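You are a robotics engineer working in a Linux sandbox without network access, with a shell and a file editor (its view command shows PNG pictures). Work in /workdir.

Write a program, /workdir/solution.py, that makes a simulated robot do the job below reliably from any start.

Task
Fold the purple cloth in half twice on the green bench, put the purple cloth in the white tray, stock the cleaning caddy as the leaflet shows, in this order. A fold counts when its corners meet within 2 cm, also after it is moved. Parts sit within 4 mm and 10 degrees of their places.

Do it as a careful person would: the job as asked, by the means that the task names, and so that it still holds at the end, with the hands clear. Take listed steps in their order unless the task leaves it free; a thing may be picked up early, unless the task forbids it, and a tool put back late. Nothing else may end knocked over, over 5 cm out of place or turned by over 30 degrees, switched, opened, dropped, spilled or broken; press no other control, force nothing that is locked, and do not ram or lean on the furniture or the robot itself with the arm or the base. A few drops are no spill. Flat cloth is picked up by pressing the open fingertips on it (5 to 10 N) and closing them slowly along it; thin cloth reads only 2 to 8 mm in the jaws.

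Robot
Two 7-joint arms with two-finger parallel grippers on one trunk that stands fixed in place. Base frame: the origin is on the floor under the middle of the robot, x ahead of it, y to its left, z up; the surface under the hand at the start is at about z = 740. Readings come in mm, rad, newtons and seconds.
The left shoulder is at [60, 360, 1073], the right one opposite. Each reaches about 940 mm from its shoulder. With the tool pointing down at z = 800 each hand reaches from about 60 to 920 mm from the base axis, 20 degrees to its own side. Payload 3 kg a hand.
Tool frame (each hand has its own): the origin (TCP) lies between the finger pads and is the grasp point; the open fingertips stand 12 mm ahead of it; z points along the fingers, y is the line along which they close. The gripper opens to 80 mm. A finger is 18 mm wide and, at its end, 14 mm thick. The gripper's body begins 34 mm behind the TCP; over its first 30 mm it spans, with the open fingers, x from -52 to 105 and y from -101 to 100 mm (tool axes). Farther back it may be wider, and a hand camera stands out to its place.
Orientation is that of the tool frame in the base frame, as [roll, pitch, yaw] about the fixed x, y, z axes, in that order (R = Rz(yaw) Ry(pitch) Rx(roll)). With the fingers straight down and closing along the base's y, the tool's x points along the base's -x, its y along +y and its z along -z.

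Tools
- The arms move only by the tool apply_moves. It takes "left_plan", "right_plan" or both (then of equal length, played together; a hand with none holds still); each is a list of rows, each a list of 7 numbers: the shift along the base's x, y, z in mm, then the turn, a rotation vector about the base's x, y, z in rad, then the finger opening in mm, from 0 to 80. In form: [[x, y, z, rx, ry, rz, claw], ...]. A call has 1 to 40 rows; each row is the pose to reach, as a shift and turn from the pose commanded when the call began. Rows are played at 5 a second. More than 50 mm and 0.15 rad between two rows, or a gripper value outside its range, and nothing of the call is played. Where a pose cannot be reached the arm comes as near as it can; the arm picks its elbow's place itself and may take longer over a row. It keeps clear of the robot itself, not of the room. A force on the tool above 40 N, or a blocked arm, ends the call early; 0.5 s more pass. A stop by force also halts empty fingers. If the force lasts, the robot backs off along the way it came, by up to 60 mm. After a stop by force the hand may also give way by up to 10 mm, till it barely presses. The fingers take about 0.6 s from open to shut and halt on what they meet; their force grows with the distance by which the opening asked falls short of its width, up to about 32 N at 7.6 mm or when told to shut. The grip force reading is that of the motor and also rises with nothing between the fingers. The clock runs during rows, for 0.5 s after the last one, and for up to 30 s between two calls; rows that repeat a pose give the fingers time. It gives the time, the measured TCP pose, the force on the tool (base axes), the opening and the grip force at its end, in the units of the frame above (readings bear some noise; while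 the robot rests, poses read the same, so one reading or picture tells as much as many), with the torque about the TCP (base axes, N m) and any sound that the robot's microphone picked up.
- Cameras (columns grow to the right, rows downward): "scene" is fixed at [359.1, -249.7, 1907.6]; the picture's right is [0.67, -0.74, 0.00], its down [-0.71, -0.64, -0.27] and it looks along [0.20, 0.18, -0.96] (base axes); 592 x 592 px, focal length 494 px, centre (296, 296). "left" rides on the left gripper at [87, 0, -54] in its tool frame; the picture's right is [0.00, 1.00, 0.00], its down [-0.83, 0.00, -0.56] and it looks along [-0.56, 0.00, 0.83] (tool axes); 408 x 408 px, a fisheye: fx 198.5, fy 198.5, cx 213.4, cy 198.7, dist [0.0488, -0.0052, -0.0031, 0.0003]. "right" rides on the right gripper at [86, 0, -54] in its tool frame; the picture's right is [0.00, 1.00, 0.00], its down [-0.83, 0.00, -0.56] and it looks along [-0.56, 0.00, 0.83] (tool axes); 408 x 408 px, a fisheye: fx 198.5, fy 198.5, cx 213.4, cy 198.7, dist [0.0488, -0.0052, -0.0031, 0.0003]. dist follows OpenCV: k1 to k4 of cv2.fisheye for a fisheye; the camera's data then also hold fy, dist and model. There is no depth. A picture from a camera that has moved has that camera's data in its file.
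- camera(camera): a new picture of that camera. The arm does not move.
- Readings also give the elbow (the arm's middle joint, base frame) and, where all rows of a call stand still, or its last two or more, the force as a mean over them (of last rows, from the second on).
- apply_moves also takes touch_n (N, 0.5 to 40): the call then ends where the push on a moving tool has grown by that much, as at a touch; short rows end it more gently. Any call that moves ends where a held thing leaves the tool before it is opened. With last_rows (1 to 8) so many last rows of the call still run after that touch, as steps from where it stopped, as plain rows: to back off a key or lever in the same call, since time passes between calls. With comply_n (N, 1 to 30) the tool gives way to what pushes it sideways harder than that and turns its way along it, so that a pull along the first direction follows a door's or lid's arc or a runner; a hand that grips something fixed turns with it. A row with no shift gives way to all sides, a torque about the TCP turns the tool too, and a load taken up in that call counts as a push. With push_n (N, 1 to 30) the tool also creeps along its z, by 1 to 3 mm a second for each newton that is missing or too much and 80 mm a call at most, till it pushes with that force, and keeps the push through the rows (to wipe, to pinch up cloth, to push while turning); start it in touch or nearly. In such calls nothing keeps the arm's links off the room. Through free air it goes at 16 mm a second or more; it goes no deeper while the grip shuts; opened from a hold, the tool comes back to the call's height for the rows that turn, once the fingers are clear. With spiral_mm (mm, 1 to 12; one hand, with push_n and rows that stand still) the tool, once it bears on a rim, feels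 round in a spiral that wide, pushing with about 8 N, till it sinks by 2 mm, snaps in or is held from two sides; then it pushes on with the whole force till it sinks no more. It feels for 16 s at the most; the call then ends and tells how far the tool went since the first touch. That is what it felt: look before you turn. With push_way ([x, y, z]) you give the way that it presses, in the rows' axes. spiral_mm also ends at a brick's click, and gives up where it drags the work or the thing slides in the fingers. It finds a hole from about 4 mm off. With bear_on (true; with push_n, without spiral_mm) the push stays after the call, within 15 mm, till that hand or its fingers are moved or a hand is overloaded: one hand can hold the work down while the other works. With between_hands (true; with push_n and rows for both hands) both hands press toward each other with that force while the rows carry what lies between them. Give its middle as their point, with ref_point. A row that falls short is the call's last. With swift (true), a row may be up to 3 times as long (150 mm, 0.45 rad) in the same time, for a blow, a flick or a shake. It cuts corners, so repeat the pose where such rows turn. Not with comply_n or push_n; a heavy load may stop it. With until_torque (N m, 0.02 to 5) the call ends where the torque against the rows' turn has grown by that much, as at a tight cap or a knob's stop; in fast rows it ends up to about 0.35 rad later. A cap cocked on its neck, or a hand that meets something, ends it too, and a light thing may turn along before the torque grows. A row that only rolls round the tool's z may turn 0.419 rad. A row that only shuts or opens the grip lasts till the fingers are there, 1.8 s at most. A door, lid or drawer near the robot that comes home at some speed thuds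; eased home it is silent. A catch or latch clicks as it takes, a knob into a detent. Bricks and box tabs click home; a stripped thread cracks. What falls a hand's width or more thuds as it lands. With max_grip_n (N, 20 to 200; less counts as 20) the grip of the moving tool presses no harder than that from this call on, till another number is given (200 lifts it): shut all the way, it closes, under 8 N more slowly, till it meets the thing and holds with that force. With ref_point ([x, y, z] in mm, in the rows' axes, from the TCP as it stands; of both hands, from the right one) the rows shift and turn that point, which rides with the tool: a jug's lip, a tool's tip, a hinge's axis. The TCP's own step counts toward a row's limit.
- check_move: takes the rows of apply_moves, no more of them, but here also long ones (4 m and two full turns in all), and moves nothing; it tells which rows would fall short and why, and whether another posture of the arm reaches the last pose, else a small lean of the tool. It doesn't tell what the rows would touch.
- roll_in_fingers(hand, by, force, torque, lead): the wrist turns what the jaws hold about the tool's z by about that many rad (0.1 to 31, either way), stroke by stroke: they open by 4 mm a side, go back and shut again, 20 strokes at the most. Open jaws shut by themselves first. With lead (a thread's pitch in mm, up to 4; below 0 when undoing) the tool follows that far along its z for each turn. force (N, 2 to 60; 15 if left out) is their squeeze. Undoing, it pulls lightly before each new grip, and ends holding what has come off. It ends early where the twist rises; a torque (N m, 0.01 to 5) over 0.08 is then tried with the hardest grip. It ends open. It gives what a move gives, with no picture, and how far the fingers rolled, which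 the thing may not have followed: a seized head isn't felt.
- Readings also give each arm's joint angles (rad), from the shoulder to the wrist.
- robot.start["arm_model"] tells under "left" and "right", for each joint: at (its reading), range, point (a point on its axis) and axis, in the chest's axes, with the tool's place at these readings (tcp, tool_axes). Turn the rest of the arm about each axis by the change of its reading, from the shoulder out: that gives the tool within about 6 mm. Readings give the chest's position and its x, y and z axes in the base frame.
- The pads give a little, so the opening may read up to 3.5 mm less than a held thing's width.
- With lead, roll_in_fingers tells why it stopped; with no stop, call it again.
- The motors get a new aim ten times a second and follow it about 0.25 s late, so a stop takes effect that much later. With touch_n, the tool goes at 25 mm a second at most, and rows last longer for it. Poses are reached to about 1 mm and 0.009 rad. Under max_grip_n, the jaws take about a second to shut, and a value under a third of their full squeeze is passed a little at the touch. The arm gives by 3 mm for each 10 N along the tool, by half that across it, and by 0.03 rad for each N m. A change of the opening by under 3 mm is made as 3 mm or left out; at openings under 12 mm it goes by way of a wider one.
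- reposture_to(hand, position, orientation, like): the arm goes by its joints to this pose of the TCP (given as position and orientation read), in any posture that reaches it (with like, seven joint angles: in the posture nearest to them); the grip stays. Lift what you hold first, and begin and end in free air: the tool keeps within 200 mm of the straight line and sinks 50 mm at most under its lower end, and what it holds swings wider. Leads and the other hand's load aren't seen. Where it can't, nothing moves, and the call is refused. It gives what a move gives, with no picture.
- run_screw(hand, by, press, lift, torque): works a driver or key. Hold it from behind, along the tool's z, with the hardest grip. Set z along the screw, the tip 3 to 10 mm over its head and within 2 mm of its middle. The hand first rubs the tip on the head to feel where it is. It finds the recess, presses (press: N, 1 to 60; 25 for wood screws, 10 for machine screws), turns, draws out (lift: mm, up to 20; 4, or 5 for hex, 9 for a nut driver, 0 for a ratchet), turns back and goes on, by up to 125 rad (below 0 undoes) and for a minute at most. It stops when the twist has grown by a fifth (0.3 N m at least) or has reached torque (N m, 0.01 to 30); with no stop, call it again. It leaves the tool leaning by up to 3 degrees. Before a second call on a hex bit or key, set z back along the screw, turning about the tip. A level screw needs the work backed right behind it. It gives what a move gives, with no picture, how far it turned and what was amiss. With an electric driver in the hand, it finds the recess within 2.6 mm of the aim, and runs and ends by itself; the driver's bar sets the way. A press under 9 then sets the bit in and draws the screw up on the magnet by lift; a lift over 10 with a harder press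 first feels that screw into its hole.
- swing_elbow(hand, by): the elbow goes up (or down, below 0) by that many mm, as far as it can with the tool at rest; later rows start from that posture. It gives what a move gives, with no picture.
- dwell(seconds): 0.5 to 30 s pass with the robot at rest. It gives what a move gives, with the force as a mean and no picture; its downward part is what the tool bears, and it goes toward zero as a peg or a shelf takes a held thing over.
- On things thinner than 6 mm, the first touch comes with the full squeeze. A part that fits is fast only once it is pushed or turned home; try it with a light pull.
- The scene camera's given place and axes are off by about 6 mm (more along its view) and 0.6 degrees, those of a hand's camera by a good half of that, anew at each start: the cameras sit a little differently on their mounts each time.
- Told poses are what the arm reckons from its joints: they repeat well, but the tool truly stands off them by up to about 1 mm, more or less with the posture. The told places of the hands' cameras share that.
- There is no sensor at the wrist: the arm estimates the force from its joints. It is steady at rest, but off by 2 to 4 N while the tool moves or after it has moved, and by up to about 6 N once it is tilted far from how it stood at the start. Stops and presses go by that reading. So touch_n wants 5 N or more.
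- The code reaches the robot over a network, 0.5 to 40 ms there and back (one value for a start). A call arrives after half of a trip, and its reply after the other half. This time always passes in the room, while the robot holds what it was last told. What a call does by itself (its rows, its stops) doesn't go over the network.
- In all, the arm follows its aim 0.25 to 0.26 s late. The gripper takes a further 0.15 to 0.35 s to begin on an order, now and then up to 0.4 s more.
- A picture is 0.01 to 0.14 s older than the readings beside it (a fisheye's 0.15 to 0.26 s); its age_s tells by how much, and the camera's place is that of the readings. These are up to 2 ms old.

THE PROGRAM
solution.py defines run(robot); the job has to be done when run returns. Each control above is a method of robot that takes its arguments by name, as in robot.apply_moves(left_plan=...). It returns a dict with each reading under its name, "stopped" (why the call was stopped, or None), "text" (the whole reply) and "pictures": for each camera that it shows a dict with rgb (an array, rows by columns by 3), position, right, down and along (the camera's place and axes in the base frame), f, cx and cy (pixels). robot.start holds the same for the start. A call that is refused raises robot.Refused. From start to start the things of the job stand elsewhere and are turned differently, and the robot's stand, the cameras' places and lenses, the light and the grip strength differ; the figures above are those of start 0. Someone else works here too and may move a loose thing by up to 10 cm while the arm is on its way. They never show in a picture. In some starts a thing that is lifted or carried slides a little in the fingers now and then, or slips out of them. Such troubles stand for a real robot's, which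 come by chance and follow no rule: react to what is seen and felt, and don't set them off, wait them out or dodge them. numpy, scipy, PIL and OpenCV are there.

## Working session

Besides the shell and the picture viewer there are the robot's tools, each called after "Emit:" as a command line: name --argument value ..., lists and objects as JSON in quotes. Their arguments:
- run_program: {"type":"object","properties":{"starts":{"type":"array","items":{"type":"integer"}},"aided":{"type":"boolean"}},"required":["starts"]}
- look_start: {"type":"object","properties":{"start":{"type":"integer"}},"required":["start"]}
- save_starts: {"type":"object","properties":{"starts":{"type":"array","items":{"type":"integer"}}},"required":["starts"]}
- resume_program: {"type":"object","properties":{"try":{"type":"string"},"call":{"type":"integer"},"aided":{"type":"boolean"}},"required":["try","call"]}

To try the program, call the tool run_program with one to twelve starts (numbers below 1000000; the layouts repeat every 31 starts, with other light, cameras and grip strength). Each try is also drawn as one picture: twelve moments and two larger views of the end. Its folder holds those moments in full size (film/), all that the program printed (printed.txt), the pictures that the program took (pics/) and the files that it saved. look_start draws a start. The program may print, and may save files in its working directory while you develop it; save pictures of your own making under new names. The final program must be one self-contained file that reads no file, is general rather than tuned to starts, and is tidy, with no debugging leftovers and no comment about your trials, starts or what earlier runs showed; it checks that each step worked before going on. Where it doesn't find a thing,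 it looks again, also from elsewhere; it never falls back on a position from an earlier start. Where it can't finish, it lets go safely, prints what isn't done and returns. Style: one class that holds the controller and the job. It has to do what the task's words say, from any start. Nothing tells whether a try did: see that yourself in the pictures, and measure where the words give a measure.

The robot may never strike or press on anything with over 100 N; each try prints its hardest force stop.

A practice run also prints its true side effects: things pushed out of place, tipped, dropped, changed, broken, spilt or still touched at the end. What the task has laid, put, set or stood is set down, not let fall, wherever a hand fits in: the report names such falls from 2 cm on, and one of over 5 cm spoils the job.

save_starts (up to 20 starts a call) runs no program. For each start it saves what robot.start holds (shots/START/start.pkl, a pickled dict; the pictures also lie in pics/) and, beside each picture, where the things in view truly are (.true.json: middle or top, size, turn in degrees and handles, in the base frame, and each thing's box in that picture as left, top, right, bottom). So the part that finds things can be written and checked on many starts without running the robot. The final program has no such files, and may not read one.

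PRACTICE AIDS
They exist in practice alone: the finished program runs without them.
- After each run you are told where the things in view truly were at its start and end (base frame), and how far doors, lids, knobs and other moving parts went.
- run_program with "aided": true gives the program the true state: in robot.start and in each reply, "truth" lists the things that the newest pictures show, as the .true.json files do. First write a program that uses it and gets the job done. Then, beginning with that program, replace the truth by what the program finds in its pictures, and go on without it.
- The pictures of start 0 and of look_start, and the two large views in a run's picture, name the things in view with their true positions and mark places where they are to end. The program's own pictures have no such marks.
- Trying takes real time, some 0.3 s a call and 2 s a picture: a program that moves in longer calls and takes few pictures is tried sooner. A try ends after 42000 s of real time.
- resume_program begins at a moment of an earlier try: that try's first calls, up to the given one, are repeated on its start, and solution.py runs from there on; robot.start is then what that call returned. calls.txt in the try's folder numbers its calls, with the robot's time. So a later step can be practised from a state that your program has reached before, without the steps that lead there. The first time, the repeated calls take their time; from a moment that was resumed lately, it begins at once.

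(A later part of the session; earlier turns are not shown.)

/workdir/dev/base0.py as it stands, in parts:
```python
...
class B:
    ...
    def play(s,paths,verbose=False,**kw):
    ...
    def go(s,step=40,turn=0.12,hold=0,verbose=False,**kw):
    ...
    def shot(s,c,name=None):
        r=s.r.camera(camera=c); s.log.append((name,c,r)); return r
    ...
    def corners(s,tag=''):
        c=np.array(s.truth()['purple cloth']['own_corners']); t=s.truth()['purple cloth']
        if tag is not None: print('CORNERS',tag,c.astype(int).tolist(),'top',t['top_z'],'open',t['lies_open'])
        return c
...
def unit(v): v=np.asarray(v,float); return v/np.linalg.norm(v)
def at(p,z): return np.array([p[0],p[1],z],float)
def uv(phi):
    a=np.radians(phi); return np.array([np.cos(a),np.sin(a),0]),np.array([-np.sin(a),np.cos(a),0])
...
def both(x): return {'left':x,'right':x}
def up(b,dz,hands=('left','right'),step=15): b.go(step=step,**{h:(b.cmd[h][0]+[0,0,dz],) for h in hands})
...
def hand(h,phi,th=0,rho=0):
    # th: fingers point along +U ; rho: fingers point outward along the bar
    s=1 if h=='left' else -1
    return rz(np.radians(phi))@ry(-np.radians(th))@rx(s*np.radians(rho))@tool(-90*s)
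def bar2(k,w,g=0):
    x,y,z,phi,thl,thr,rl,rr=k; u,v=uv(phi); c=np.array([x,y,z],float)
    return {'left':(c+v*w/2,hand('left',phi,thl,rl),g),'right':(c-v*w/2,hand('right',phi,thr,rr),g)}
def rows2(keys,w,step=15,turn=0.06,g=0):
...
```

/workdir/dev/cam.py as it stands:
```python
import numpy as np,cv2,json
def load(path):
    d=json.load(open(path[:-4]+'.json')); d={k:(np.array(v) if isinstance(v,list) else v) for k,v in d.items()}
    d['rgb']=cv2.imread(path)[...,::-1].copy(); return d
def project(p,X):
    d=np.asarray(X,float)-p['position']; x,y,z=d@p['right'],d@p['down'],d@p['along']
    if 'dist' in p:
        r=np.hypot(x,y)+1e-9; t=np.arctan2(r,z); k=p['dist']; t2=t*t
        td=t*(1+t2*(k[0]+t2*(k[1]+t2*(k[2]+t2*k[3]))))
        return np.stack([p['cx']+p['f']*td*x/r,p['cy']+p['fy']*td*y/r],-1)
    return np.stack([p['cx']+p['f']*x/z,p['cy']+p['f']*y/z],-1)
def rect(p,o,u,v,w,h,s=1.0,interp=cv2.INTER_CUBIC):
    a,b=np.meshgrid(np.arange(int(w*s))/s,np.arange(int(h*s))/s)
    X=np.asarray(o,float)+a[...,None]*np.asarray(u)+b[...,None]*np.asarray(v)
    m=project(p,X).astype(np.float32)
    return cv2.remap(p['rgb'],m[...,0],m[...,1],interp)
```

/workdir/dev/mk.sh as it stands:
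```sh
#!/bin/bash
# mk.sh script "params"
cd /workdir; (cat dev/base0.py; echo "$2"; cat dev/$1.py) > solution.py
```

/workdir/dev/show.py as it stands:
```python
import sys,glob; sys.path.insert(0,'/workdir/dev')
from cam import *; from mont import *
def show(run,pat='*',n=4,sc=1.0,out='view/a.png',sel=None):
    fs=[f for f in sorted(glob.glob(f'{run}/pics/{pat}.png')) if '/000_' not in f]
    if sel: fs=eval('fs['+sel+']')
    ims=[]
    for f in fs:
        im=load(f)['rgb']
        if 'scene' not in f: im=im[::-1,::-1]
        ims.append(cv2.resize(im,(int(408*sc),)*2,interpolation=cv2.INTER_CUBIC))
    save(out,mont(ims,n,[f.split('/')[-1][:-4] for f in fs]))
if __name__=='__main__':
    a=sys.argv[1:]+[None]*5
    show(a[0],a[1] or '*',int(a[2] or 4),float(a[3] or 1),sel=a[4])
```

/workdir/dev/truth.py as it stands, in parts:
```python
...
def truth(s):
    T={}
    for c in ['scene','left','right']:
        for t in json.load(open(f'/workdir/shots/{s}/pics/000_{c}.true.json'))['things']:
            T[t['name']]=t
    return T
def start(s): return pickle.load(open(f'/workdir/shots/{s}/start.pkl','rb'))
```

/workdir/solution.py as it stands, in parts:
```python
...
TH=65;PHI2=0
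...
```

```bash
cd /workdir; cat runs/020_start0/calls.txt | tr '\n' ';' | cut -c1-500; cat > dev/e17.py <<'EOF'
def run(robot):
    b=B(robot); b.gap=both(40)
    a1,b1,b0,a0=b.corners()
    E=unit(at(b0-a0,0)); U=np.array([-E[1],E[0],0]); ph=np.degrees(np.arctan2(E[1],E[0]))
    A=at((a0+a1)/2,742); th=TH; w=134
    tip=A+E*16+U*12; tip[0]=min(tip[0],449)
    Rr=hand('right',ph,th); pr=tip-Rr[:,2]*12
    pl=at(a0+E*28+U*150,760); Rl=hand('left',ph)
    b.go(left=(at(pl,830),Rl,40),right=(at(A-E*30,840),hand('right',ph,th/2),50))
    b.go(right=(pr-E*40,Rr))
    b.go(step=20,right=(pr,),left=(pl,)); b.shot('right')
    b.go(right=(None,None,0),hold=2); b.shot('right'); b.corners()
    b.play({'left':[(b.cmd['left'][0],Rl,40)]*4},push_n=7)
    b.play({'left':[(b.cmd['left'][0],Rl,x) for x in (32,24,16,0)]},push_n=7); b.corners()
    b.shot('left')
    # tips after the pinch
    tl=b.cmd['left'][0]+Rl[:,2]*12; w=(tl-tip)@U; c=tip+U*w/2; print('w',w)
    def path(keys,step=15,turn=0.08):
        P=rows2(keys,w,step,turn)
        return {h:[(p-R[:,2]*12,R,g) for p,R,g in P[h]] for h in P}
    K=[[*at(c+E*10,800),ph,0,th*0.8,0,0],[*at(c+E*60,950),ph,0,20,0,0],[*at(c+E*100,1105),ph,0,10,0,0]]
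    b.go(step=20,**{h:(p-R[:,2]*12,R,0) for h,(p,R,g) in bar2(K[0],w).items()}); b.corners(); b.shot('right'); b.shot('left')
    b.play(path(K,25)); b.corners()
    phi=PHI2; U2,V2=uv(phi); m=np.array([430,-150,0])+V2*(12+w/2)
    K=[K[-1],[*at(m-U2*15,1105),phi,0,10,0,0],[*at(m,1075),phi,0,10,0,0],[*at(m+U2*50,1020),phi,0,10,0,0],[*at(m+U2*175,900),phi,10,10,0,0]]
    b.play(path(K,12)); b.corners(); b.shot('right'); b.shot('left'); b.shot('scene')
EOF
dev/mk.sh e17 "TH=65;PHI2=0"
```

```text
1 3.8 s apply_moves;2 5.3 s apply_moves;3 6.6 s apply_moves;4 9.3 s apply_moves;5 15.9 s apply_moves;6 21.4 s apply_moves;7 21.4 s camera;8 21.4 s camera;9 26.3 s apply_moves;10 27.6 s apply_moves;11 29.7 s apply_moves;12 31.0 s apply_moves;13 31.0 s camera;14 31.0 s camera;15 34.3 s apply_moves;16 36.2 s apply_moves;17 36.2 s check_move;18 36.2 s check_move;19 36.2 s check_move;20 36.2 s check_move;21 36.2 s check_move;22 36.2 s check_move;23 36.2 s check_move;24 36.2 s check_move;25 36.2 s che
```

Emit:
resume_program --try "020_start0" --call 16 --aided true

```text
start 0: the program ran to its end; ended at 60 s after 17 calls; force stops 0; side effects: sc cloth is still touched; picture: runs/022_start0/film.png
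truly, at the start (base frame, mm): purple cloth middle [683.0, -84.0, 741.0], its own corners [[472.0, 55.0, 741.0], [542.0, -293.0, 741.0], [891.0, -219.0, 741.0], [823.0, 120.0, 741.0]], 100% lying open; green bench top [797.0, 283.0, 740.0], turned -90.0 degrees; tray top [625.0, -454.0, 744.0], turned -109.0 degrees; teal mister middle [757.0, 320.0, 794.0], turned -142.0 degrees; red dust blower middle [660.0, 394.0, 799.0], turned 12.0 degrees; yellow lens brush middle [721.0, 376.0, 792.0], turned -72.0 degrees; blue swab tube middle [675.0, 146.0, 781.0], turned 41.0 degrees; orange squeegee middle [726.0, 232.0, 771.0], turned -53.0 degrees; white mister cap middle [857.0, 288.0, 753.0], turned 81.0 degrees; cleaning caddy middle [547.0, 288.0, 757.0], turned -90.0 degrees; brass thumb nut middle [599.0, 538.0, 753.0], turned -90.0 degrees; brass thumb nut middle [547.0, 578.0, 753.0], turned -90.0 degrees
truly, at the end (base frame, mm): purple cloth middle [525.0, -34.0, 795.0], its own corners [[605.0, -137.0, 905.0], [457.0, -39.0, 667.0], [441.0, -59.0, 653.0], [604.0, -151.0, 906.0]], 27% lying open; green bench top [797.0, 283.0, 740.0], turned -90.0 degrees; tray top [625.0, -454.0, 744.0], turned -109.0 degrees; teal mister middle [757.0, 320.0, 794.0], turned -142.0 degrees; red dust blower middle [660.0, 394.0, 799.0], turned 12.0 degrees; yellow lens brush middle [721.0, 376.0, 792.0], turned -72.0 degrees; blue swab tube middle [675.0, 146.0, 781.0], turned 41.0 degrees; orange squeegee middle [726.0, 232.0, 771.0], turned -53.0 degrees; white mister cap middle [857.0, 288.0, 753.0], turned 81.0 degrees; cleaning caddy middle [547.0, 288.0, 757.0], turned -90.0 degrees; white tray middle [625.0, -454.0, 755.0], turned -109.0 degrees; leaflet middle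 [994.0, 174.0, 873.0], turned -90.0 degrees
CORNERS  [[441, -93, 743], [748, -265, 743], [747, -270, 741], [434, -104, 741]] top 759.0 open 0.51
  t37.9 left pos [528.3, 15.8, 830.3] err [-0.7  0.4  0.3] F [-0.6, -0.5, -0.2] gap 40.6 0.1 
  t37.9 right pos [411.9, -84.4, 840.1] err [0.9 0.  0.1] F [0.6, 0.9, -0.2] gap 49.9 0.0 
  t39.4 right pos [403.6, -71.8, 747.8] err [-0.5 -0.2  0.7] F [0.4, 0.1, 1.8] gap 49.9 0.1 
  t40.7 left pos [528.1, 15.4, 760.3] err [-0.9  0.   0.3] F [2.3, -2.0, -0.5] gap 40.6 0.1 
  t40.7 right pos [439.9, -91.1, 747.4] err [ 0.5 -0.8  0.3] F [1.0, 0.2, 0.9] gap 49.9 0.1 
  t42.6 right pos [434.4, -90.2, 748.3] err [-5.   0.1  1.2] F [-11.0, -2.0, 5.6] gap 2.3 32.1 
CORNERS  [[441, -93, 746], [748, -265, 743], [747, -270, 741], [435, -104, 746]] top 759.0 open 0.51
  t44.6 left pos [529.0, 14.5, 754.7] err [-0.  -0.9 -5.3] F [-0.5, 0.2, 6.1] gap 39.8 0.0 
  t46.7 left pos [529.2, 14.1, 754.9] err [ 0.2 -0.4  0.2] F [-0.7, -1.2, 6.7] gap 3.1 32.5 
CORNERS  [[441, -93, 746], [744, -253, 743], [743, -258, 741], [435, -104, 746]] top 756.0 open 0.49
w 134.30954746207175
  t48.0 left pos [519.9, 20.6, 806.9] err [-0.9  2.  -5.1] F [2.3, -1.1, 0.1] gap 2.7 32.3 
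  t48.0 right pos [455.0, -95.6, 806.6] err [ 5.5  0.1 -0.8] F [0.7, -0.2, -0.3] gap 2.3 32.1 
CORNERS  [[461, -98, 803], [735, -232, 743], [734, -237, 741], [454, -109, 802]] top 812.0 open 0.45
  t51.6 left pos [600.6, -24.6, 1118.1] err [ 0.3 -1.   1.1] F [-0.1, -1.2, -0.4] gap 2.7 31.9 
  t51.6 right pos [535.0, -141.6, 1116.1] err [-0.5 -0.3 -0.7] F [0.5, -0.4, -0.2] gap 2.3 32.3 
CORNERS  [[537, -142, 1109], [569, -67, 767], [558, -84, 763], [530, -153, 1110]] top 1117.0 open 0.07
  t59.7 left pos [602.6, -4.4, 912.1] err [-0.3 -0.7  0.3] F [-1.6, -1.4, 0.7] gap 2.7 31.9 
  t59.7 right pos [602.8, -138.5, 912.0] err [-0.1 -0.5  0.2] F [-1.2, 0.8, -0.6] gap 2.3 32.3 
CORNERS  [[605, -137, 905], [457, -38, 667], [441, -59, 653], [604, -151, 906]] top 911.0 open 0.27
```

```bash
cd /workdir; cat dev/truth.py; cat > /tmp/t1.py <<'EOF'
import sys; sys.path.insert(0,'/workdir/dev')
from truth import *
import numpy as np
for s in range(31):
    T=truth(s)
    tr=T.get('tray'); cl=T.get('purple cloth')
    out=f'{s:2d} Yb{T["green bench"]["top"][1]:.0f} '
    if tr:
        a=np.radians(tr['yaw']); R=np.array([[np.cos(a),-np.sin(a)],[np.sin(a),np.cos(a)]])
        C=np.array(tr['top'][:2])+np.array([[1,1],[1,-1],[-1,1],[-1,-1]])@R.T*125
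        k=C[np.argmax(C[:,1])]
        out+=f'tray({tr["top"][0]:.0f},{tr["top"][1]:.0f},{tr["yaw"]:.0f}) left({k[0]:.0f},{k[1]:.0f}) '
    if cl:
        c=np.array(cl['own_corners']); out+=f'NL({c[0,0]:.0f},{c[0,1]:.0f}) NR({c[1,0]:.0f},{c[1,1]:.0f}) '
    P=[(v['centre'][1] if 'centre' in v else v['middle'][1],(v.get('centre') or v['middle'])[0],k.split()[-1]) for k,v in T.items() if k.split()[0] in('teal','red','yellow','blue','orange','white') and k.split()[-1] in('mister','blower','brush','tube','squeegee','cap')]
    out+=' '.join(f'{n[:3]}({x:.0f},{y:.0f})' for y,x,n in sorted(P)[:2])
    print(out)
EOF
python3 /tmp/t1.py
```

```text
import json,pickle,numpy as np
def truth(s):
    T={}
    for c in ['scene','left','right']:
        for t in json.load(open(f'/workdir/shots/{s}/pics/000_{c}.true.json'))['things']:
            T[t['name']]=t
    return T
def start(s): return pickle.load(open(f'/workdir/shots/{s}/start.pkl','rb'))
 0 Yb283 tray(625,-454,-109) left(548,-295) NL(472,55) NR(542,-293) tub(675,146) squ(726,232)
 1 Yb383 tray(763,-391,-97) left(654,-252) NL(467,126) NR(536,-223) cap(639,278) squ(731,326)
 2 Yb283 tray(660,-500,-87) left(778,-369) NL(470,51) NR(541,-297) tub(734,146) blo(834,154)
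 3 Yb333 tray(715,-407,-95) left(601,-272) NL(501,110) NR(558,-240) squ(656,240) bru(784,264)
 4 Yb283 tray(680,-451,-90) left(805,-326) NL(471,49) NR(548,-298) squ(660,194) bru(746,212)
 5 Yb333 tray(649,-409,-73) left(732,-253) NL(464,107) NR(544,-238) cap(680,203) squ(626,262)
 6 Yb333 tray(632,-418,-98) left(526,-277) NL(471,96) NR(543,-252) squ(672,233) cap(741,236)
 7 Yb283 tray(675,-438,-96) left(564,-301) NL(466,92) NR(512,-260) squ(743,153) bru(655,209)
 8 Yb383 tray(666,-384,-97) left(557,-245) NL(453,193) NR(525,-155) squ(698,270) tub(842,280)
 9 Yb383 tray(680,-341,-99) left(576,-198) NL(489,166) NR(530,-186) cap(710,281) bru(667,301)
10 Yb383 tray(658,-367,-98) left(552,-226) NL(489,136) NR(554,-213) bru(751,298) squ(626,308)
11 Yb283 tray(710,-454,-90) left(835,-329) NL(472,28) NR(539,-321) tub(723,139) cap(804,181)
12 Yb383 tray(665,-377,-91) left(542,-250) NL(483,171) NR(548,-178) squ(666,261) tub(828,284)Traceback (most recent call last):
  File "/tmp/t1.py", line 7, in <module>
    out=f'{s:2d} Yb{T["green bench"]["top"][1]:.0f} '
                    ~^^^^^^^^^^^^^^^
KeyError: 'green bench'
```

```bash
cd /workdir; sed -i 's/T\["green bench"\]\["top"\]\[1\]/T.get("green bench",{"top":[0,0]})["top"][1]/; s/range(31)/range(13,31)/' /tmp/t1.py; python3 /tmp/t1.py
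```

```text
13 Yb0 tray(658,-531,-97) left(549,-392) NL(477,37) NR(539,-313) bru(746,159) squ(645,161)
14 Yb333 tray(704,-402,-78) left(800,-254) NL(498,129) NR(542,-223) cap(716,180) mis(838,301)
15 Yb383 tray(702,-368,-110) left(627,-208) NL(476,135) NR(558,-211) cap(662,244) tub(726,270)
16 Yb333 tray(710,-413,-95) left(596,-278) NL(501,110) NR(558,-240) blo(692,187) squ(687,256)
17 Yb333 tray(590,-407,-91) left(467,-280) NL(456,93) NR(544,-251) bru(688,238) tub(821,250)
18 Yb283 tray(643,-473,-90) left(768,-348) NL(463,91) NR(508,-261) squ(637,205) tub(744,278)
19 Yb233 tray(651,-532,-85) left(765,-397) NL(480,53) NR(532,-299) squ(666,142) mis(759,180)
20 Yb383 tray(663,-347,-87) left(781,-216) NL(480,211) NR(512,-142) cap(866,294) squ(678,305)
21 Yb283 tray(694,-483,-82) left(800,-342) NL(490,45) NR(536,-307) squ(708,196) cap(833,206)
22 Yb333 tray(669,-413,-84) left(780,-276) NL(489,89) NR(537,-263) tub(790,273) squ(645,278)
23 Yb233 tray(692,-533,-79) left(791,-386) NL(454,-3) NR(512,-353) blo(744,117) cap(615,181)
24 Yb283 tray(626,-490,-95) left(512,-355) NL(463,38) NR(538,-309) squ(766,159) cap(647,227)
25 Yb333 tray(745,-397,-78) left(841,-249) NL(501,110) NR(558,-240) mis(734,186) bru(687,278)
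26 Yb233 tray(606,-501,-95) left(492,-366) NL(463,-16) NR(537,-364) cap(762,110) squ(694,127)
27 Yb283 tray(622,-454,-76) left(713,-302) NL(481,45) NR(546,-304) tub(647,134) squ(702,236)
28 Yb233 tray(603,-483,-92) left(482,-354) NL(468,13) NR(540,-335) squ(721,115) tub(814,133)
29 Yb233 tray(727,-497,-96) left(616,-360) NL(485,61) NR(509,-293) squ(646,119) mis(780,172)
30 Yb333 tray(597,-398,-94) left(481,-265) NL(478,89) NR(553,-258) blo(742,232) cap(812,258)
```

```bash
cd /workdir; cat >> dev/base0.py <<'EOF'
def tips(P): return {h:(p-R[:,2]*12,R,g) for h,(p,R,g) in P.items()}
def tpath(keys,w,step=15,turn=0.08,g=0):
    P=rows2(keys,w,step,turn,g)
    return {h:[(p-R[:,2]*12,R,g) for p,R,g in P[h]] for h in P}
EOF
cat > dev/e18.py <<'EOF'
def run(robot):
    b=B(robot); XE=452
    NL,NR,FR,FL=b.corners()
    v=unit(NL-NR); yaw=np.degrees(np.arctan2(-v[0],v[1])); u,v=uv(yaw); W=np.linalg.norm(NL-NR)
    ins=OV+18; w=W-60; c=(NL+NR)/2+u*ins
    b.go(**bar2([*at(c,950),yaw,0,0,0,0],w,0)); b.go(**bar2([*at(c,759),yaw,0,0,0,0],w,0))
    b.play({h:[(b.cmd[h][0],b.cmd[h][1],0)]*4 for h in b.cmd},push_n=6)
    z=b.cmd['left'][0][2]; yc=NL[1]+25-W/2
    b.play(rows2([[*at(c,z),yaw,0,0,0,0],[XE+18,yc,z,0,0,0,0,0]],w,step=8),push_n=6); b.corners()
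    up(b,50); NL,NR,FR,FL=b.corners(); b.shot('left'); b.shot('right')
    w=W-2*SIDE; yc=(NL[1]+NR[1])/2; g=56
    b.play(tpath([[XE+18,yc,800,0,0,0,0,0],[XE-45,yc,790,0,TH,TH,0,0],[XE-40,yc,745,0,TH,TH,0,0]],w,30,0.12,g))
    b.go(step=20,**tips(bar2([XE-CL,yc,741,0,TH,TH,0,0],w,g))); b.shot('left')
    b.go(hold=2,**tips(bar2([XE-CL,yc,741,0,TH,TH,0,0],w,0))); b.corners(); b.shot('left')
    xm=XE-OV+W/2; ye=YE; H=1105
    K=[[XE-CL,yc,741,0,TH,TH,0,0],[XE,yc,800,0,TH*0.8,TH*0.8,0,0],[XE+40,yc,950,0,20,20,0,0],[xm-20,yc,H,0,0,0,0,0]]
    b.play(tpath(K,w,25,0.1)); b.corners()
    K=[K[-1],[xm,ye+15,H,90,-30,0,0,10]]
    b.play(tpath(K,w,25,0.07)); b.corners()
    K=[K[-1],[xm,ye,1070,90,-30,0,0,10],[xm,ye-50,1010,90,-30,-10,0,5],[xm,ye-185,890,90,-35,-20,0,0]]
    b.play(tpath(K,w,12)); NL,NR,FR,FL=b.corners(); b.shot('left'); b.shot('right')
    v=unit(at(FL-FR,0)); ph=np.degrees(np.arctan2(-v[0],v[1])); U,V=uv(ph); e=(FL+FR)/2
    K=[K[-1],[*at(e-U*115,840),ph,-30,-15,0,0],[*at(e-U*55,785),ph,-25,-10,0,0],[*at(e-U*(DEP+6),755),ph,-20,-5,0,0],[*at(e-U*DEP,750),ph,-20,-5,0,0]]
    b.play(tpath(K,w,10)); b.corners(); b.shot('left'); b.shot('right')
    b.go(hold=2,left=(b.cmd['left'][0]+[0,0,5],None,30),right=(b.cmd['right'][0]+[0,0,2],None,30)); b.corners()
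    up(b,60); b.corners(); b.shot('left'); b.shot('right')
EOF
dev/mk.sh e18 "OV=22;SIDE=24;TH=65;CL=6;YE=-10;DEP=20"
```

```text
(no output)
```

Emit:
run_program --starts '[0]' --aided true

```text
start 0: the program ran to its end; ended at 41 s after 24 calls; force stops 0; side effects: none; picture: runs/023_start0/film.png
truly, at the start (base frame, mm): purple cloth middle [683.0, -84.0, 741.0], its own corners [[472.0, 55.0, 741.0], [542.0, -293.0, 741.0], [891.0, -219.0, 741.0], [823.0, 120.0, 741.0]], 100% lying open; green bench top [797.0, 283.0, 740.0], turned -90.0 degrees; tray top [625.0, -454.0, 744.0], turned -109.0 degrees; teal mister middle [757.0, 320.0, 794.0], turned -142.0 degrees; red dust blower middle [660.0, 394.0, 799.0], turned 12.0 degrees; yellow lens brush middle [721.0, 376.0, 792.0], turned -72.0 degrees; blue swab tube middle [675.0, 146.0, 781.0], turned 41.0 degrees; orange squeegee middle [726.0, 232.0, 771.0], turned -53.0 degrees; white mister cap middle [857.0, 288.0, 753.0], turned 81.0 degrees; cleaning caddy middle [547.0, 288.0, 757.0], turned -90.0 degrees; brass thumb nut middle [599.0, 538.0, 753.0], turned -90.0 degrees; brass thumb nut middle [547.0, 578.0, 753.0], turned -90.0 degrees
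truly, at the end (base frame, mm): purple cloth middle [609.0, -94.0, 742.0], its own corners [[435.0, -4.0, 741.0], [790.0, -20.0, 743.0], [789.0, -14.0, 741.0], [436.0, 1.0, 740.0]], 51% lying open; green bench top [797.0, 283.0, 740.0], turned -90.0 degrees; tray top [625.0, -454.0, 744.0], turned -109.0 degrees; teal mister middle [757.0, 320.0, 794.0], turned -142.0 degrees; red dust blower middle [660.0, 394.0, 799.0], turned 12.0 degrees; yellow lens brush middle [721.0, 376.0, 792.0], turned -72.0 degrees; blue swab tube middle [675.0, 146.0, 781.0], turned 41.0 degrees; orange squeegee middle [726.0, 232.0, 771.0], turned -53.0 degrees; white mister cap middle [857.0, 288.0, 753.0], turned 81.0 degrees; leaflet middle [994.0, 174.0, 873.0], turned -90.0 degrees; cleaning caddy middle [547.0, 288.0, 757.0], turned -90.0 degrees
, 0.1, -0.5] gap 0.0 22.0 
CORNERS  [[430, 79, 736], [433, -276, 734], [788, -273, 741], [787, 78, 741]] top 743.0 open 1.0
  t15.0 left pos [401.0, 54.7, 750.3] err [-0.1 -0.3  0.2] F [-1.9, -1.4, -1.0] gap 55.8 0.1 
  t15.0 right pos [400.4, -251.8, 747.8] err [-0.7  0.2 -2.3] F [1.0, 0.2, -0.4] gap 56.2 0.0 
  t15.9 left pos [435.3, 55.3, 745.7] err [ 0.2  0.3 -0.4] F [-1.0, -2.2, -1.4] gap 55.8 0.0 
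  t15.9 right pos [434.4, -252.3, 743.5] err [-0.7 -0.3 -2.6] F [0.9, 0.2, 0.6] gap 56.2 0.1 
  t17.9 left pos [435.2, 55.1, 746.9] err [0.1 0.1 0.8] F [-0.9, -0.9, -2.1] gap 2.0 31.6 
  t17.9 right pos [433.7, -252.3, 744.4] err [-1.4 -0.3 -1.7] F [-1.0, 0.3, 4.0] gap 2.0 32.0 
CORNERS  [[432, 79, 747], [433, -275, 745], [784, -275, 741], [786, 76, 741]] top 749.0 open 1.0
  t22.4 left pos [588.0, 55.1, 1117.1] err [0.5 0.1 0.1] F [-0.3, -0.7, -1.3] gap 2.0 32.2 
  t22.4 right pos [586.1, -252.0, 1114.2] err [-1.4 -0.  -2.8] F [-0.5, -0.3, -0.2] gap 2.0 32.1 
CORNERS  [[586, 80, 1120], [586, -276, 1115], [602, -266, 758], [570, 76, 762]] top 1120.0 open 0.07
  t27.5 left pos [454.1, 10.5, 1115.4] err [ 0.1 -0.5  0. ] F [-0.2, -1.4, -0.6] gap 2.0 31.8 
  t27.5 right pos [759.1, 4.1, 1118.0] err [ 0.2 -0.9  1.2] F [-0.7, 0.2, 0.0] gap 2.0 31.7 
CORNERS  [[429, 11, 1118], [782, 4, 1122], [784, 23, 763], [439, -17, 762]] top 1122.0 open 0.07
  t33.4 left pos [454.6, -187.9, 899.7] err [ 0.6  0.2 -0.1] F [-1.2, -1.2, -1.7] gap 2.0 32.3 
  t33.4 right pos [761.6, -190.7, 902.6] err [0.6 0.2 1.3] F [-0.8, -0.2, 1.2] gap 2.0 32.2 
CORNERS  [[430, -187, 902], [785, -191, 903], [789, -14, 741], [434, -5, 738]] top 904.0 open 0.57
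  t38.8 left pos [458.5, -21.8, 761.7] err [ 0.8 -0.3  0.4] F [0.1, -2.1, 0.0] gap 2.0 32.5 
  t38.8 right pos [764.6, -32.8, 762.8] err [ 0.1 -0.5  0.8] F [0.0, -1.2, 0.0] gap 2.0 32.1 
CORNERS  [[435, -16, 762], [788, -33, 764], [789, -14, 741], [436, 1, 740]] top 764.0 open 0.51
  t39.9 left pos [458.4, -21.9, 766.4] err [ 0.7 -0.4  0.1] F [-2.2, -1.0, -0.9] gap 30.0 0.0 
  t39.9 right pos [765.5, -32.5, 764.3] err [ 1.  -0.2  0.3] F [0.1, -1.0, 0.2] gap 30.0 0.0 
CORNERS  [[436, -7, 758], [790, -20, 743], [789, -14, 741], [436, 1, 740]] top 759.0 open 0.51
  t41.2 left pos [458.2, -22.0, 826.5] err [ 0.5 -0.5  0.2] F [-0.9, -0.4, -1.8] gap 30.0 0.0 
  t41.2 right pos [765.4, -32.9, 824.1] err [ 0.9 -0.6  0.1] F [0.6, -1.0, -0.6] gap 30.0 0.1 
CORNERS  [[435, -4, 741], [790, -20, 743], [789, -14, 741], [436, 1, 740]] top 754.0 open 0.51
```

```bash
cd /workdir; head -22 runs/023_start0/printed.txt | cut -c1-170; python3 dev/show.py runs/023_start0 '*' 5 0.7
```

```text
CORNERS  [[472, 55, 741], [542, -293, 741], [891, -219, 741], [823, 120, 741]] top 750.0 open 1.0
  t3.5 left pos [516.8, 33.1, 950.3] err [-0.3 -0.4  0.3] F [0.3, -1.9, 0.6] gap 0.0 21.5 
  t3.5 right pos [575.0, -255.1, 950.2] err [-0.3  0.6  0.2] F [0.2, -0.1, 0.0] gap 0.0 22.2 
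  t5.2 left pos [516.9, 33.1, 759.0] err [-0.2 -0.4  0. ] F [-0.5, -0.8, -1.9] gap 0.0 21.7 
  t5.2 right pos [575.1, -255.3, 759.0] err [-0.2  0.4  0. ] F [0.2, -1.0, -0.9] gap 0.0 21.9 
  t6.5 left pos [517.8, 33.3, 753.6] err [ 0.7 -0.2 -5.4] F [-3.7, -1.1, 7.2] gap 0.0 22.4 
  t6.5 right pos [575.0, -255.2, 753.1] err [-0.3  0.5 -5.9] F [-1.9, -0.7, 7.3] gap 0.0 22.5 
  t9.1 left pos [470.9, 49.6, 753.6] err [ 0.9 -0.4  0. ] F [3.9, -2.4, 5.7] gap 0.0 21.8 
  t9.1 right pos [470.9, -245.1, 753.4] err [ 0.9 -0.1 -0.2] F [1.6, 0.4, 4.6] gap 0.0 22.2 
CORNERS  [[431, 79, 737], [433, -276, 734], [789, -273, 741], [788, 78, 741]] top 743.0 open 1.0
  t10.4 left pos [468.9, 50.4, 800.1] err [-2.   0.8 -3.5] F [1.0, -1.3, -2.6] gap 0.0 21.4 
  t10.4 right pos [469.7, -245.6, 800.7] err [-1.2 -0.5 -2.7] F [1.1, 0.1, -0.5] gap 0.0 22.0 
CORNERS  [[430, 79, 736], [433, -276, 734], [788, -273, 741], [787, 78, 741]] top 743.0 open 1.0
  t15.0 left pos [401.0, 54.7, 750.3] err [-0.1 -0.3  0.2] F [-1.9, -1.4, -1.0] gap 55.8 0.1 
  t15.0 right pos [400.4, -251.8, 747.8] err [-0.7  0.2 -2.3] F [1.0, 0.2, -0.4] gap 56.2 0.0 
  t15.9 left pos [435.3, 55.3, 745.7] err [ 0.2  0.3 -0.4] F [-1.0, -2.2, -1.4] gap 55.8 0.0 
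  t15.9 right pos [434.4, -252.3, 743.5] err [-0.7 -0.3 -2.6] F [0.9, 0.2, 0.6] gap 56.2 0.1 
  t17.9 left pos [435.2, 55.1, 746.9] err [0.1 0.1 0.8] F [-0.9, -0.9, -2.1] gap 2.0 31.6 
  t17.9 right pos [433.7, -252.3, 744.4] err [-1.4 -0.3 -1.7] F [-1.0, 0.3, 4.0] gap 2.0 32.0 
CORNERS  [[432, 79, 747], [433, -275, 745], [784, -275, 741], [786, 76, 741]] top 749.0 open 1.0
  t22.4 left pos [588.0, 55.1, 1117.1] err [0.5 0.1 0.1] F [-0.3, -0.7, -1.3] gap 2.0 32.2 
  t22.4 right pos [586.1, -252.0, 1114.2] err [-1.4 -0.  -2.8] F [-0.5, -0.3, -0.2] gap 2.0 32.1 
```

View /workdir/view/a.png

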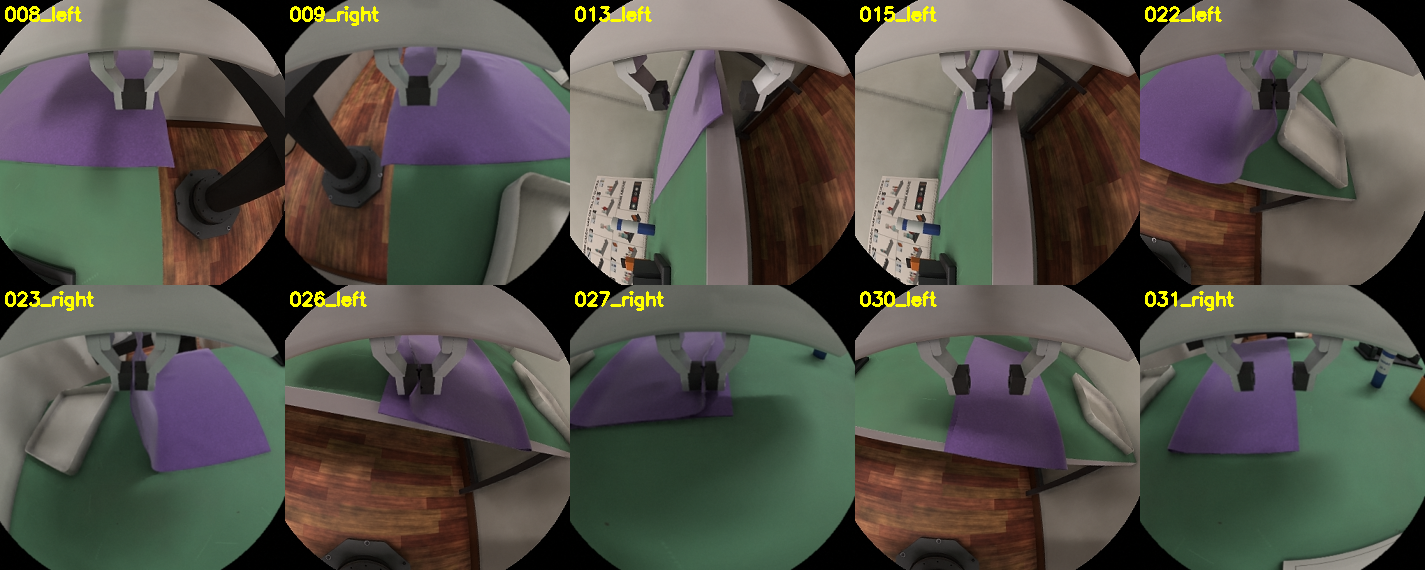

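```bash
cd /workdir; cat > dev/e19.py <<'EOF'
def run(robot):
    b=B(robot); XE=452; b.gap=both(30)
    a1,b1,b0,a0=b.corners()
    ye=(a0[1]+a1[1])/2; w=176-2*SIDE; yc=ye-88; g=56; r=RHO
    b.go(left=(b.cmd['left'][0]+[0,30,60],),right=(b.cmd['right'][0]+[0,-30,80],))
    b.play(tpath([[610,-20,890,90,-20,-5,0,0],[520,-60,890,45,0,0,0,0],[450,yc,870,0,0,0,0,0]],300,30,0.12,g))
    b.go(**tips(bar2([XE-30,yc,820,0,TH/2,TH/2,r,r],w,g)))
    b.go(**tips(bar2([XE-50,yc,765,0,TH,TH,r,r],w,g)))
    b.go(**tips(bar2([XE-40,yc,745,0,TH,TH,r,r],w,g)))
    b.go(step=20,**tips(bar2([XE-CL,yc,742,0,TH,TH,r,r],w,g))); b.shot('left'); b.shot('right')
    b.go(hold=2,**tips(bar2([XE-CL,yc,742,0,TH,TH,r,r],w,0))); b.corners(); b.shot('right')
    K=[[XE-CL,yc,742,0,TH,TH,r,r],[XE-15,yc,800,0,50,50,r,r],[415,yc,880,0,30,30,r,r]]
    b.play(tpath(K,w,12)); b.corners()
    for k in ([385,yc,900,0,20,20,r,r],[360,yc,900,0,20,20,r,r]):
        K=[K[-1],k]; b.play(tpath(K,w,12)); a1,b1,b0,a0=b.corners()
    K=[K[-1],[430,yc,900,0,0,0,r,r]]; b.play(tpath(K,w,12)); a1,b1,b0,a0=b.corners(); b.shot('left'); b.shot('right')
    e=(b0+b1)/2-[0,88,0]; U=np.array([1.,0,0]); ph=0
    K=[K[-1],[*at(e-U*115,845),ph,-15,-15,r,r],[*at(e-U*55,790),ph,-20,-20,r/2,r/2],[*at(e-U*(DEP+6),758),ph,-20,-20,0,0],[*at(e-U*DEP,752),ph,-20,-20,0,0]]
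    b.play(tpath(K,w,10)); b.corners(); b.shot('left'); b.shot('right')
    b.go(hold=2,left=(b.cmd['left'][0]+[0,0,5],None,30),right=(b.cmd['right'][0]+[0,0,5],None,30)); b.corners()
    up(b,60); b.corners(); b.shot('left'); b.shot('right')
EOF
dev/mk.sh e19 "OV=22;SIDE=22;TH=65;CL=6;DEP=15;RHO=-8"
```

```text
(no output)
```

Emit:
resume_program --try "023_start0" --call 24 --aided true

```text
start 0: the program crashed; ended at 64 s after 17 calls; force stops 0; side effects: sc cloth is still touched; picture: runs/024_start0/film.png
truly, at the start (base frame, mm): purple cloth middle [683.0, -84.0, 741.0], its own corners [[472.0, 55.0, 741.0], [542.0, -293.0, 741.0], [891.0, -219.0, 741.0], [823.0, 120.0, 741.0]], 100% lying open; green bench top [797.0, 283.0, 740.0], turned -90.0 degrees; tray top [625.0, -454.0, 744.0], turned -109.0 degrees; teal mister middle [757.0, 320.0, 794.0], turned -142.0 degrees; red dust blower middle [660.0, 394.0, 799.0], turned 12.0 degrees; yellow lens brush middle [721.0, 376.0, 792.0], turned -72.0 degrees; blue swab tube middle [675.0, 146.0, 781.0], turned 41.0 degrees; orange squeegee middle [726.0, 232.0, 771.0], turned -53.0 degrees; white mister cap middle [857.0, 288.0, 753.0], turned 81.0 degrees; cleaning caddy middle [547.0, 288.0, 757.0], turned -90.0 degrees; brass thumb nut middle [599.0, 538.0, 753.0], turned -90.0 degrees; brass thumb nut middle [547.0, 578.0, 753.0], turned -90.0 degrees
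truly, at the end (base frame, mm): purple cloth middle [472.0, -93.0, 786.0], its own corners [[407.0, -4.0, 910.0], [618.0, -16.0, 743.0], [617.0, -10.0, 741.0], [407.0, 1.0, 908.0]], 31% lying open; green bench top [797.0, 283.0, 740.0], turned -90.0 degrees; tray top [625.0, -454.0, 744.0], turned -109.0 degrees; teal mister middle [757.0, 320.0, 794.0], turned -142.0 degrees; red dust blower middle [660.0, 394.0, 799.0], turned 12.0 degrees; yellow lens brush middle [721.0, 376.0, 792.0], turned -72.0 degrees; blue swab tube middle [675.0, 146.0, 781.0], turned 41.0 degrees; orange squeegee middle [726.0, 232.0, 771.0], turned -53.0 degrees; white mister cap middle [857.0, 288.0, 753.0], turned 81.0 degrees; cleaning caddy middle [547.0, 288.0, 757.0], turned -90.0 degrees; white tray middle [625.0, -454.0, 755.0], turned -109.0 degrees
0 
  t54.5 right pos [434.3, -156.9, 747.6] err [-0.9  0.3  0.6] F [-0.1, 0.6, 1.0] gap 55.8 0.1 
  t56.4 left pos [435.4, -21.1, 747.0] err [ 0.2  0.7 -0. ] F [-1.2, -4.0, 0.4] gap 2.7 32.4 
  t56.4 right pos [435.2, -156.9, 749.2] err [-0.   0.3  2.2] F [1.1, 0.3, 5.9] gap 2.7 31.8 
CORNERS  [[436, -4, 748], [790, -21, 743], [789, -14, 741], [438, 1, 746]] top 754.0 open 0.51
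  t60.1 left pos [409.5, -22.0, 890.3] err [ 0.4 -0.2  0. ] F [1.0, -2.9, 0.2] gap 2.7 32.1 
  t60.1 right pos [409.0, -156.8, 891.0] err [-0.1  0.4  0.7] F [0.1, 0.7, -0.7] gap 2.7 32.1 
CORNERS  [[411, -4, 890], [691, -18, 743], [691, -12, 741], [411, 0, 888]] top 895.0 open 0.41
  t61.5 left pos [381.2, -21.2, 910.7] err [ 0.3  0.6 -0.5] F [0.0, -0.7, -0.1] gap 2.7 32.0 
  t61.5 right pos [381.0, -156.4, 912.3] err [0.1 0.8 1.1] F [-0.3, 1.5, -1.1] gap 2.7 32.3 
CORNERS  [[382, -4, 910], [642, -17, 743], [641, -10, 741], [382, 1, 908]] top 916.0 open 0.38
  t62.9 left pos [356.4, -21.4, 910.4] err [ 0.5  0.4 -0.8] F [-0.9, -1.9, -2.2] gap 2.7 32.3 
  t62.9 right pos [355.9, -156.9, 911.5] err [-0.   0.3  0.3] F [0.4, 1.4, 0.9] gap 2.7 32.2 
CORNERS  [[357, -4, 909], [618, -16, 743], [618, -10, 741], [357, 1, 907]] top 915.0 open 0.38
  t64.3 left pos [406.4, -21.2, 911.1] err [-23.6   0.6  -0.8] F [-2.3, 0.7, 0.4] gap 2.7 32.0 
  t64.3 right pos [400.9, -156.7, 913.1] err [-29.1   0.5   1.2] F [0.8, 0.3, -0.5] gap 2.7 32.1 
      ['right hand out of reach, approached as far as the arm can: row 4 (row 4: joint 6 at its end (1 is at the shoul']
CORNERS  [[407, -4, 910], [618, -16, 743], [617, -10, 741], [407, 1, 908]] top 917.0 open 0.31
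Traceback (most recent call last):
  File "solution.py", line 144, in run
    b.play(tpath(K,w,10)); b.corners(); b.shot('left'); b.shot('right')
    ~~~~~~^^^^^^^^^^^^^^^
  File "solution.py", line 21, in play
    s.st=s.r.apply_moves(**{h+'_plan':s.rows(h,p[a:a+40]) for h,p in paths.items()},**kw)
         ~~~~~~~~~~~~~~~^^^^^^^^^^^^^^^^^^^^^^^^^^^^^^^^^^^^^^^^^^^^^^^^^^^^^^^^^^^^^^^^^
Refused: row 1 steps farther than a row can; nothing moved
```

```bash
cd /workdir; grep -v '^  t' runs/024_start0/printed.txt | cut -c1-170 | head -8; python3 dev/show.py runs/024_start0 '*' 5 0.7
```

```text
CORNERS  [[435, -4, 741], [790, -20, 743], [789, -14, 741], [436, 1, 740]] top 754.0 open 0.51
      ["left hand out of reach, approached as far as the arm can: row 5 (row 5: the arm would meet the robot's body; s"]
      ["left hand out of reach, approached as far as the arm can: row 1 (row 1: the arm would meet the robot's body; s"]
CORNERS  [[436, -4, 748], [790, -21, 743], [789, -14, 741], [438, 1, 746]] top 754.0 open 0.51
CORNERS  [[411, -4, 890], [691, -18, 743], [691, -12, 741], [411, 0, 888]] top 895.0 open 0.41
CORNERS  [[382, -4, 910], [642, -17, 743], [641, -10, 741], [382, 1, 908]] top 916.0 open 0.38
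CORNERS  [[357, -4, 909], [618, -16, 743], [618, -10, 741], [357, 1, 907]] top 915.0 open 0.38
      ['right hand out of reach, approached as far as the arm can: row 4 (row 4: joint 6 at its end (1 is at the shoul']
```

View /workdir/view/a.png

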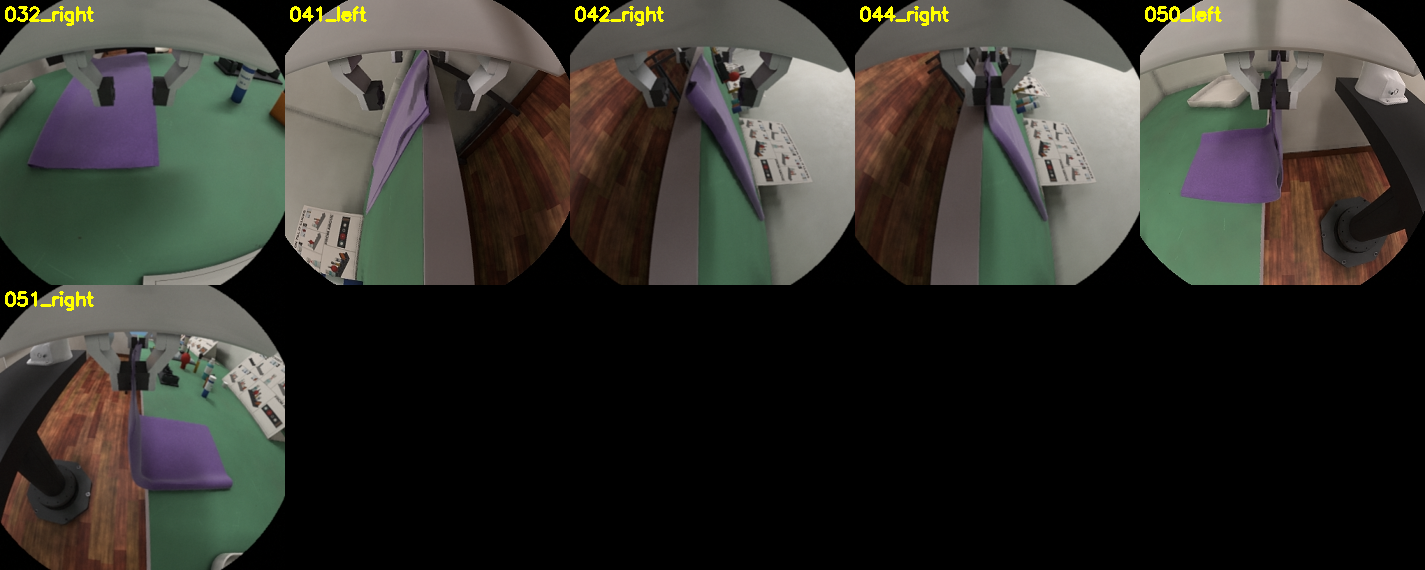

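```bash
cd /workdir; grep "out of reach" runs/024_start0/printed.txt | cut -c1-60; cat > /tmp/t2.py <<'EOF'
import sys; sys.path.insert(0,'/workdir/dev')
from truth import *
np.set_printoptions(precision=3,suppress=True,linewidth=150)
s=start(0); m=s['arm_model']
for h in ('left','right'):
    print(h,[k for k in m[h]])
    for j in m[h]['joints']: print(j)
    print(m[h]['tcp'],m[h]['tool_axes'])
for i in range(0,31,3):
    s=start(i); print(i,s['chest position'],np.array(s['chest axes'])[0],s['left_position'],s['right_position'],s['right_orientation'])
EOF
python3 /tmp/t2.py; ls runs/024_start0 runs/024_start0/film
```

```text
      ["left hand out of reach, approached as far as the arm
      ["left hand out of reach, approached as far as the arm
      ['right hand out of reach, approached as far as the ar
left ['at', 'range', 'point', 'axis', 'slides', 'tcp', 'tool_axes']
runs/024_start0:
calls.txt
film
film.png
pics
printed.txt
solution.py

runs/024_start0/film:
00_0s.png
01_5s.png
02_10s.png
03_16s.png
04_22s.png
05_28s.png
06_33s.png
07_39s.png
08_46s.png
09_52s.png
10_60s.png
11_64s.pngTraceback (most recent call last):
  File "/tmp/t2.py", line 7, in <module>
    for j in m[h]['joints']: print(j)
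             ~~~~^^^^^^^^^^
KeyError: 'joints'
```

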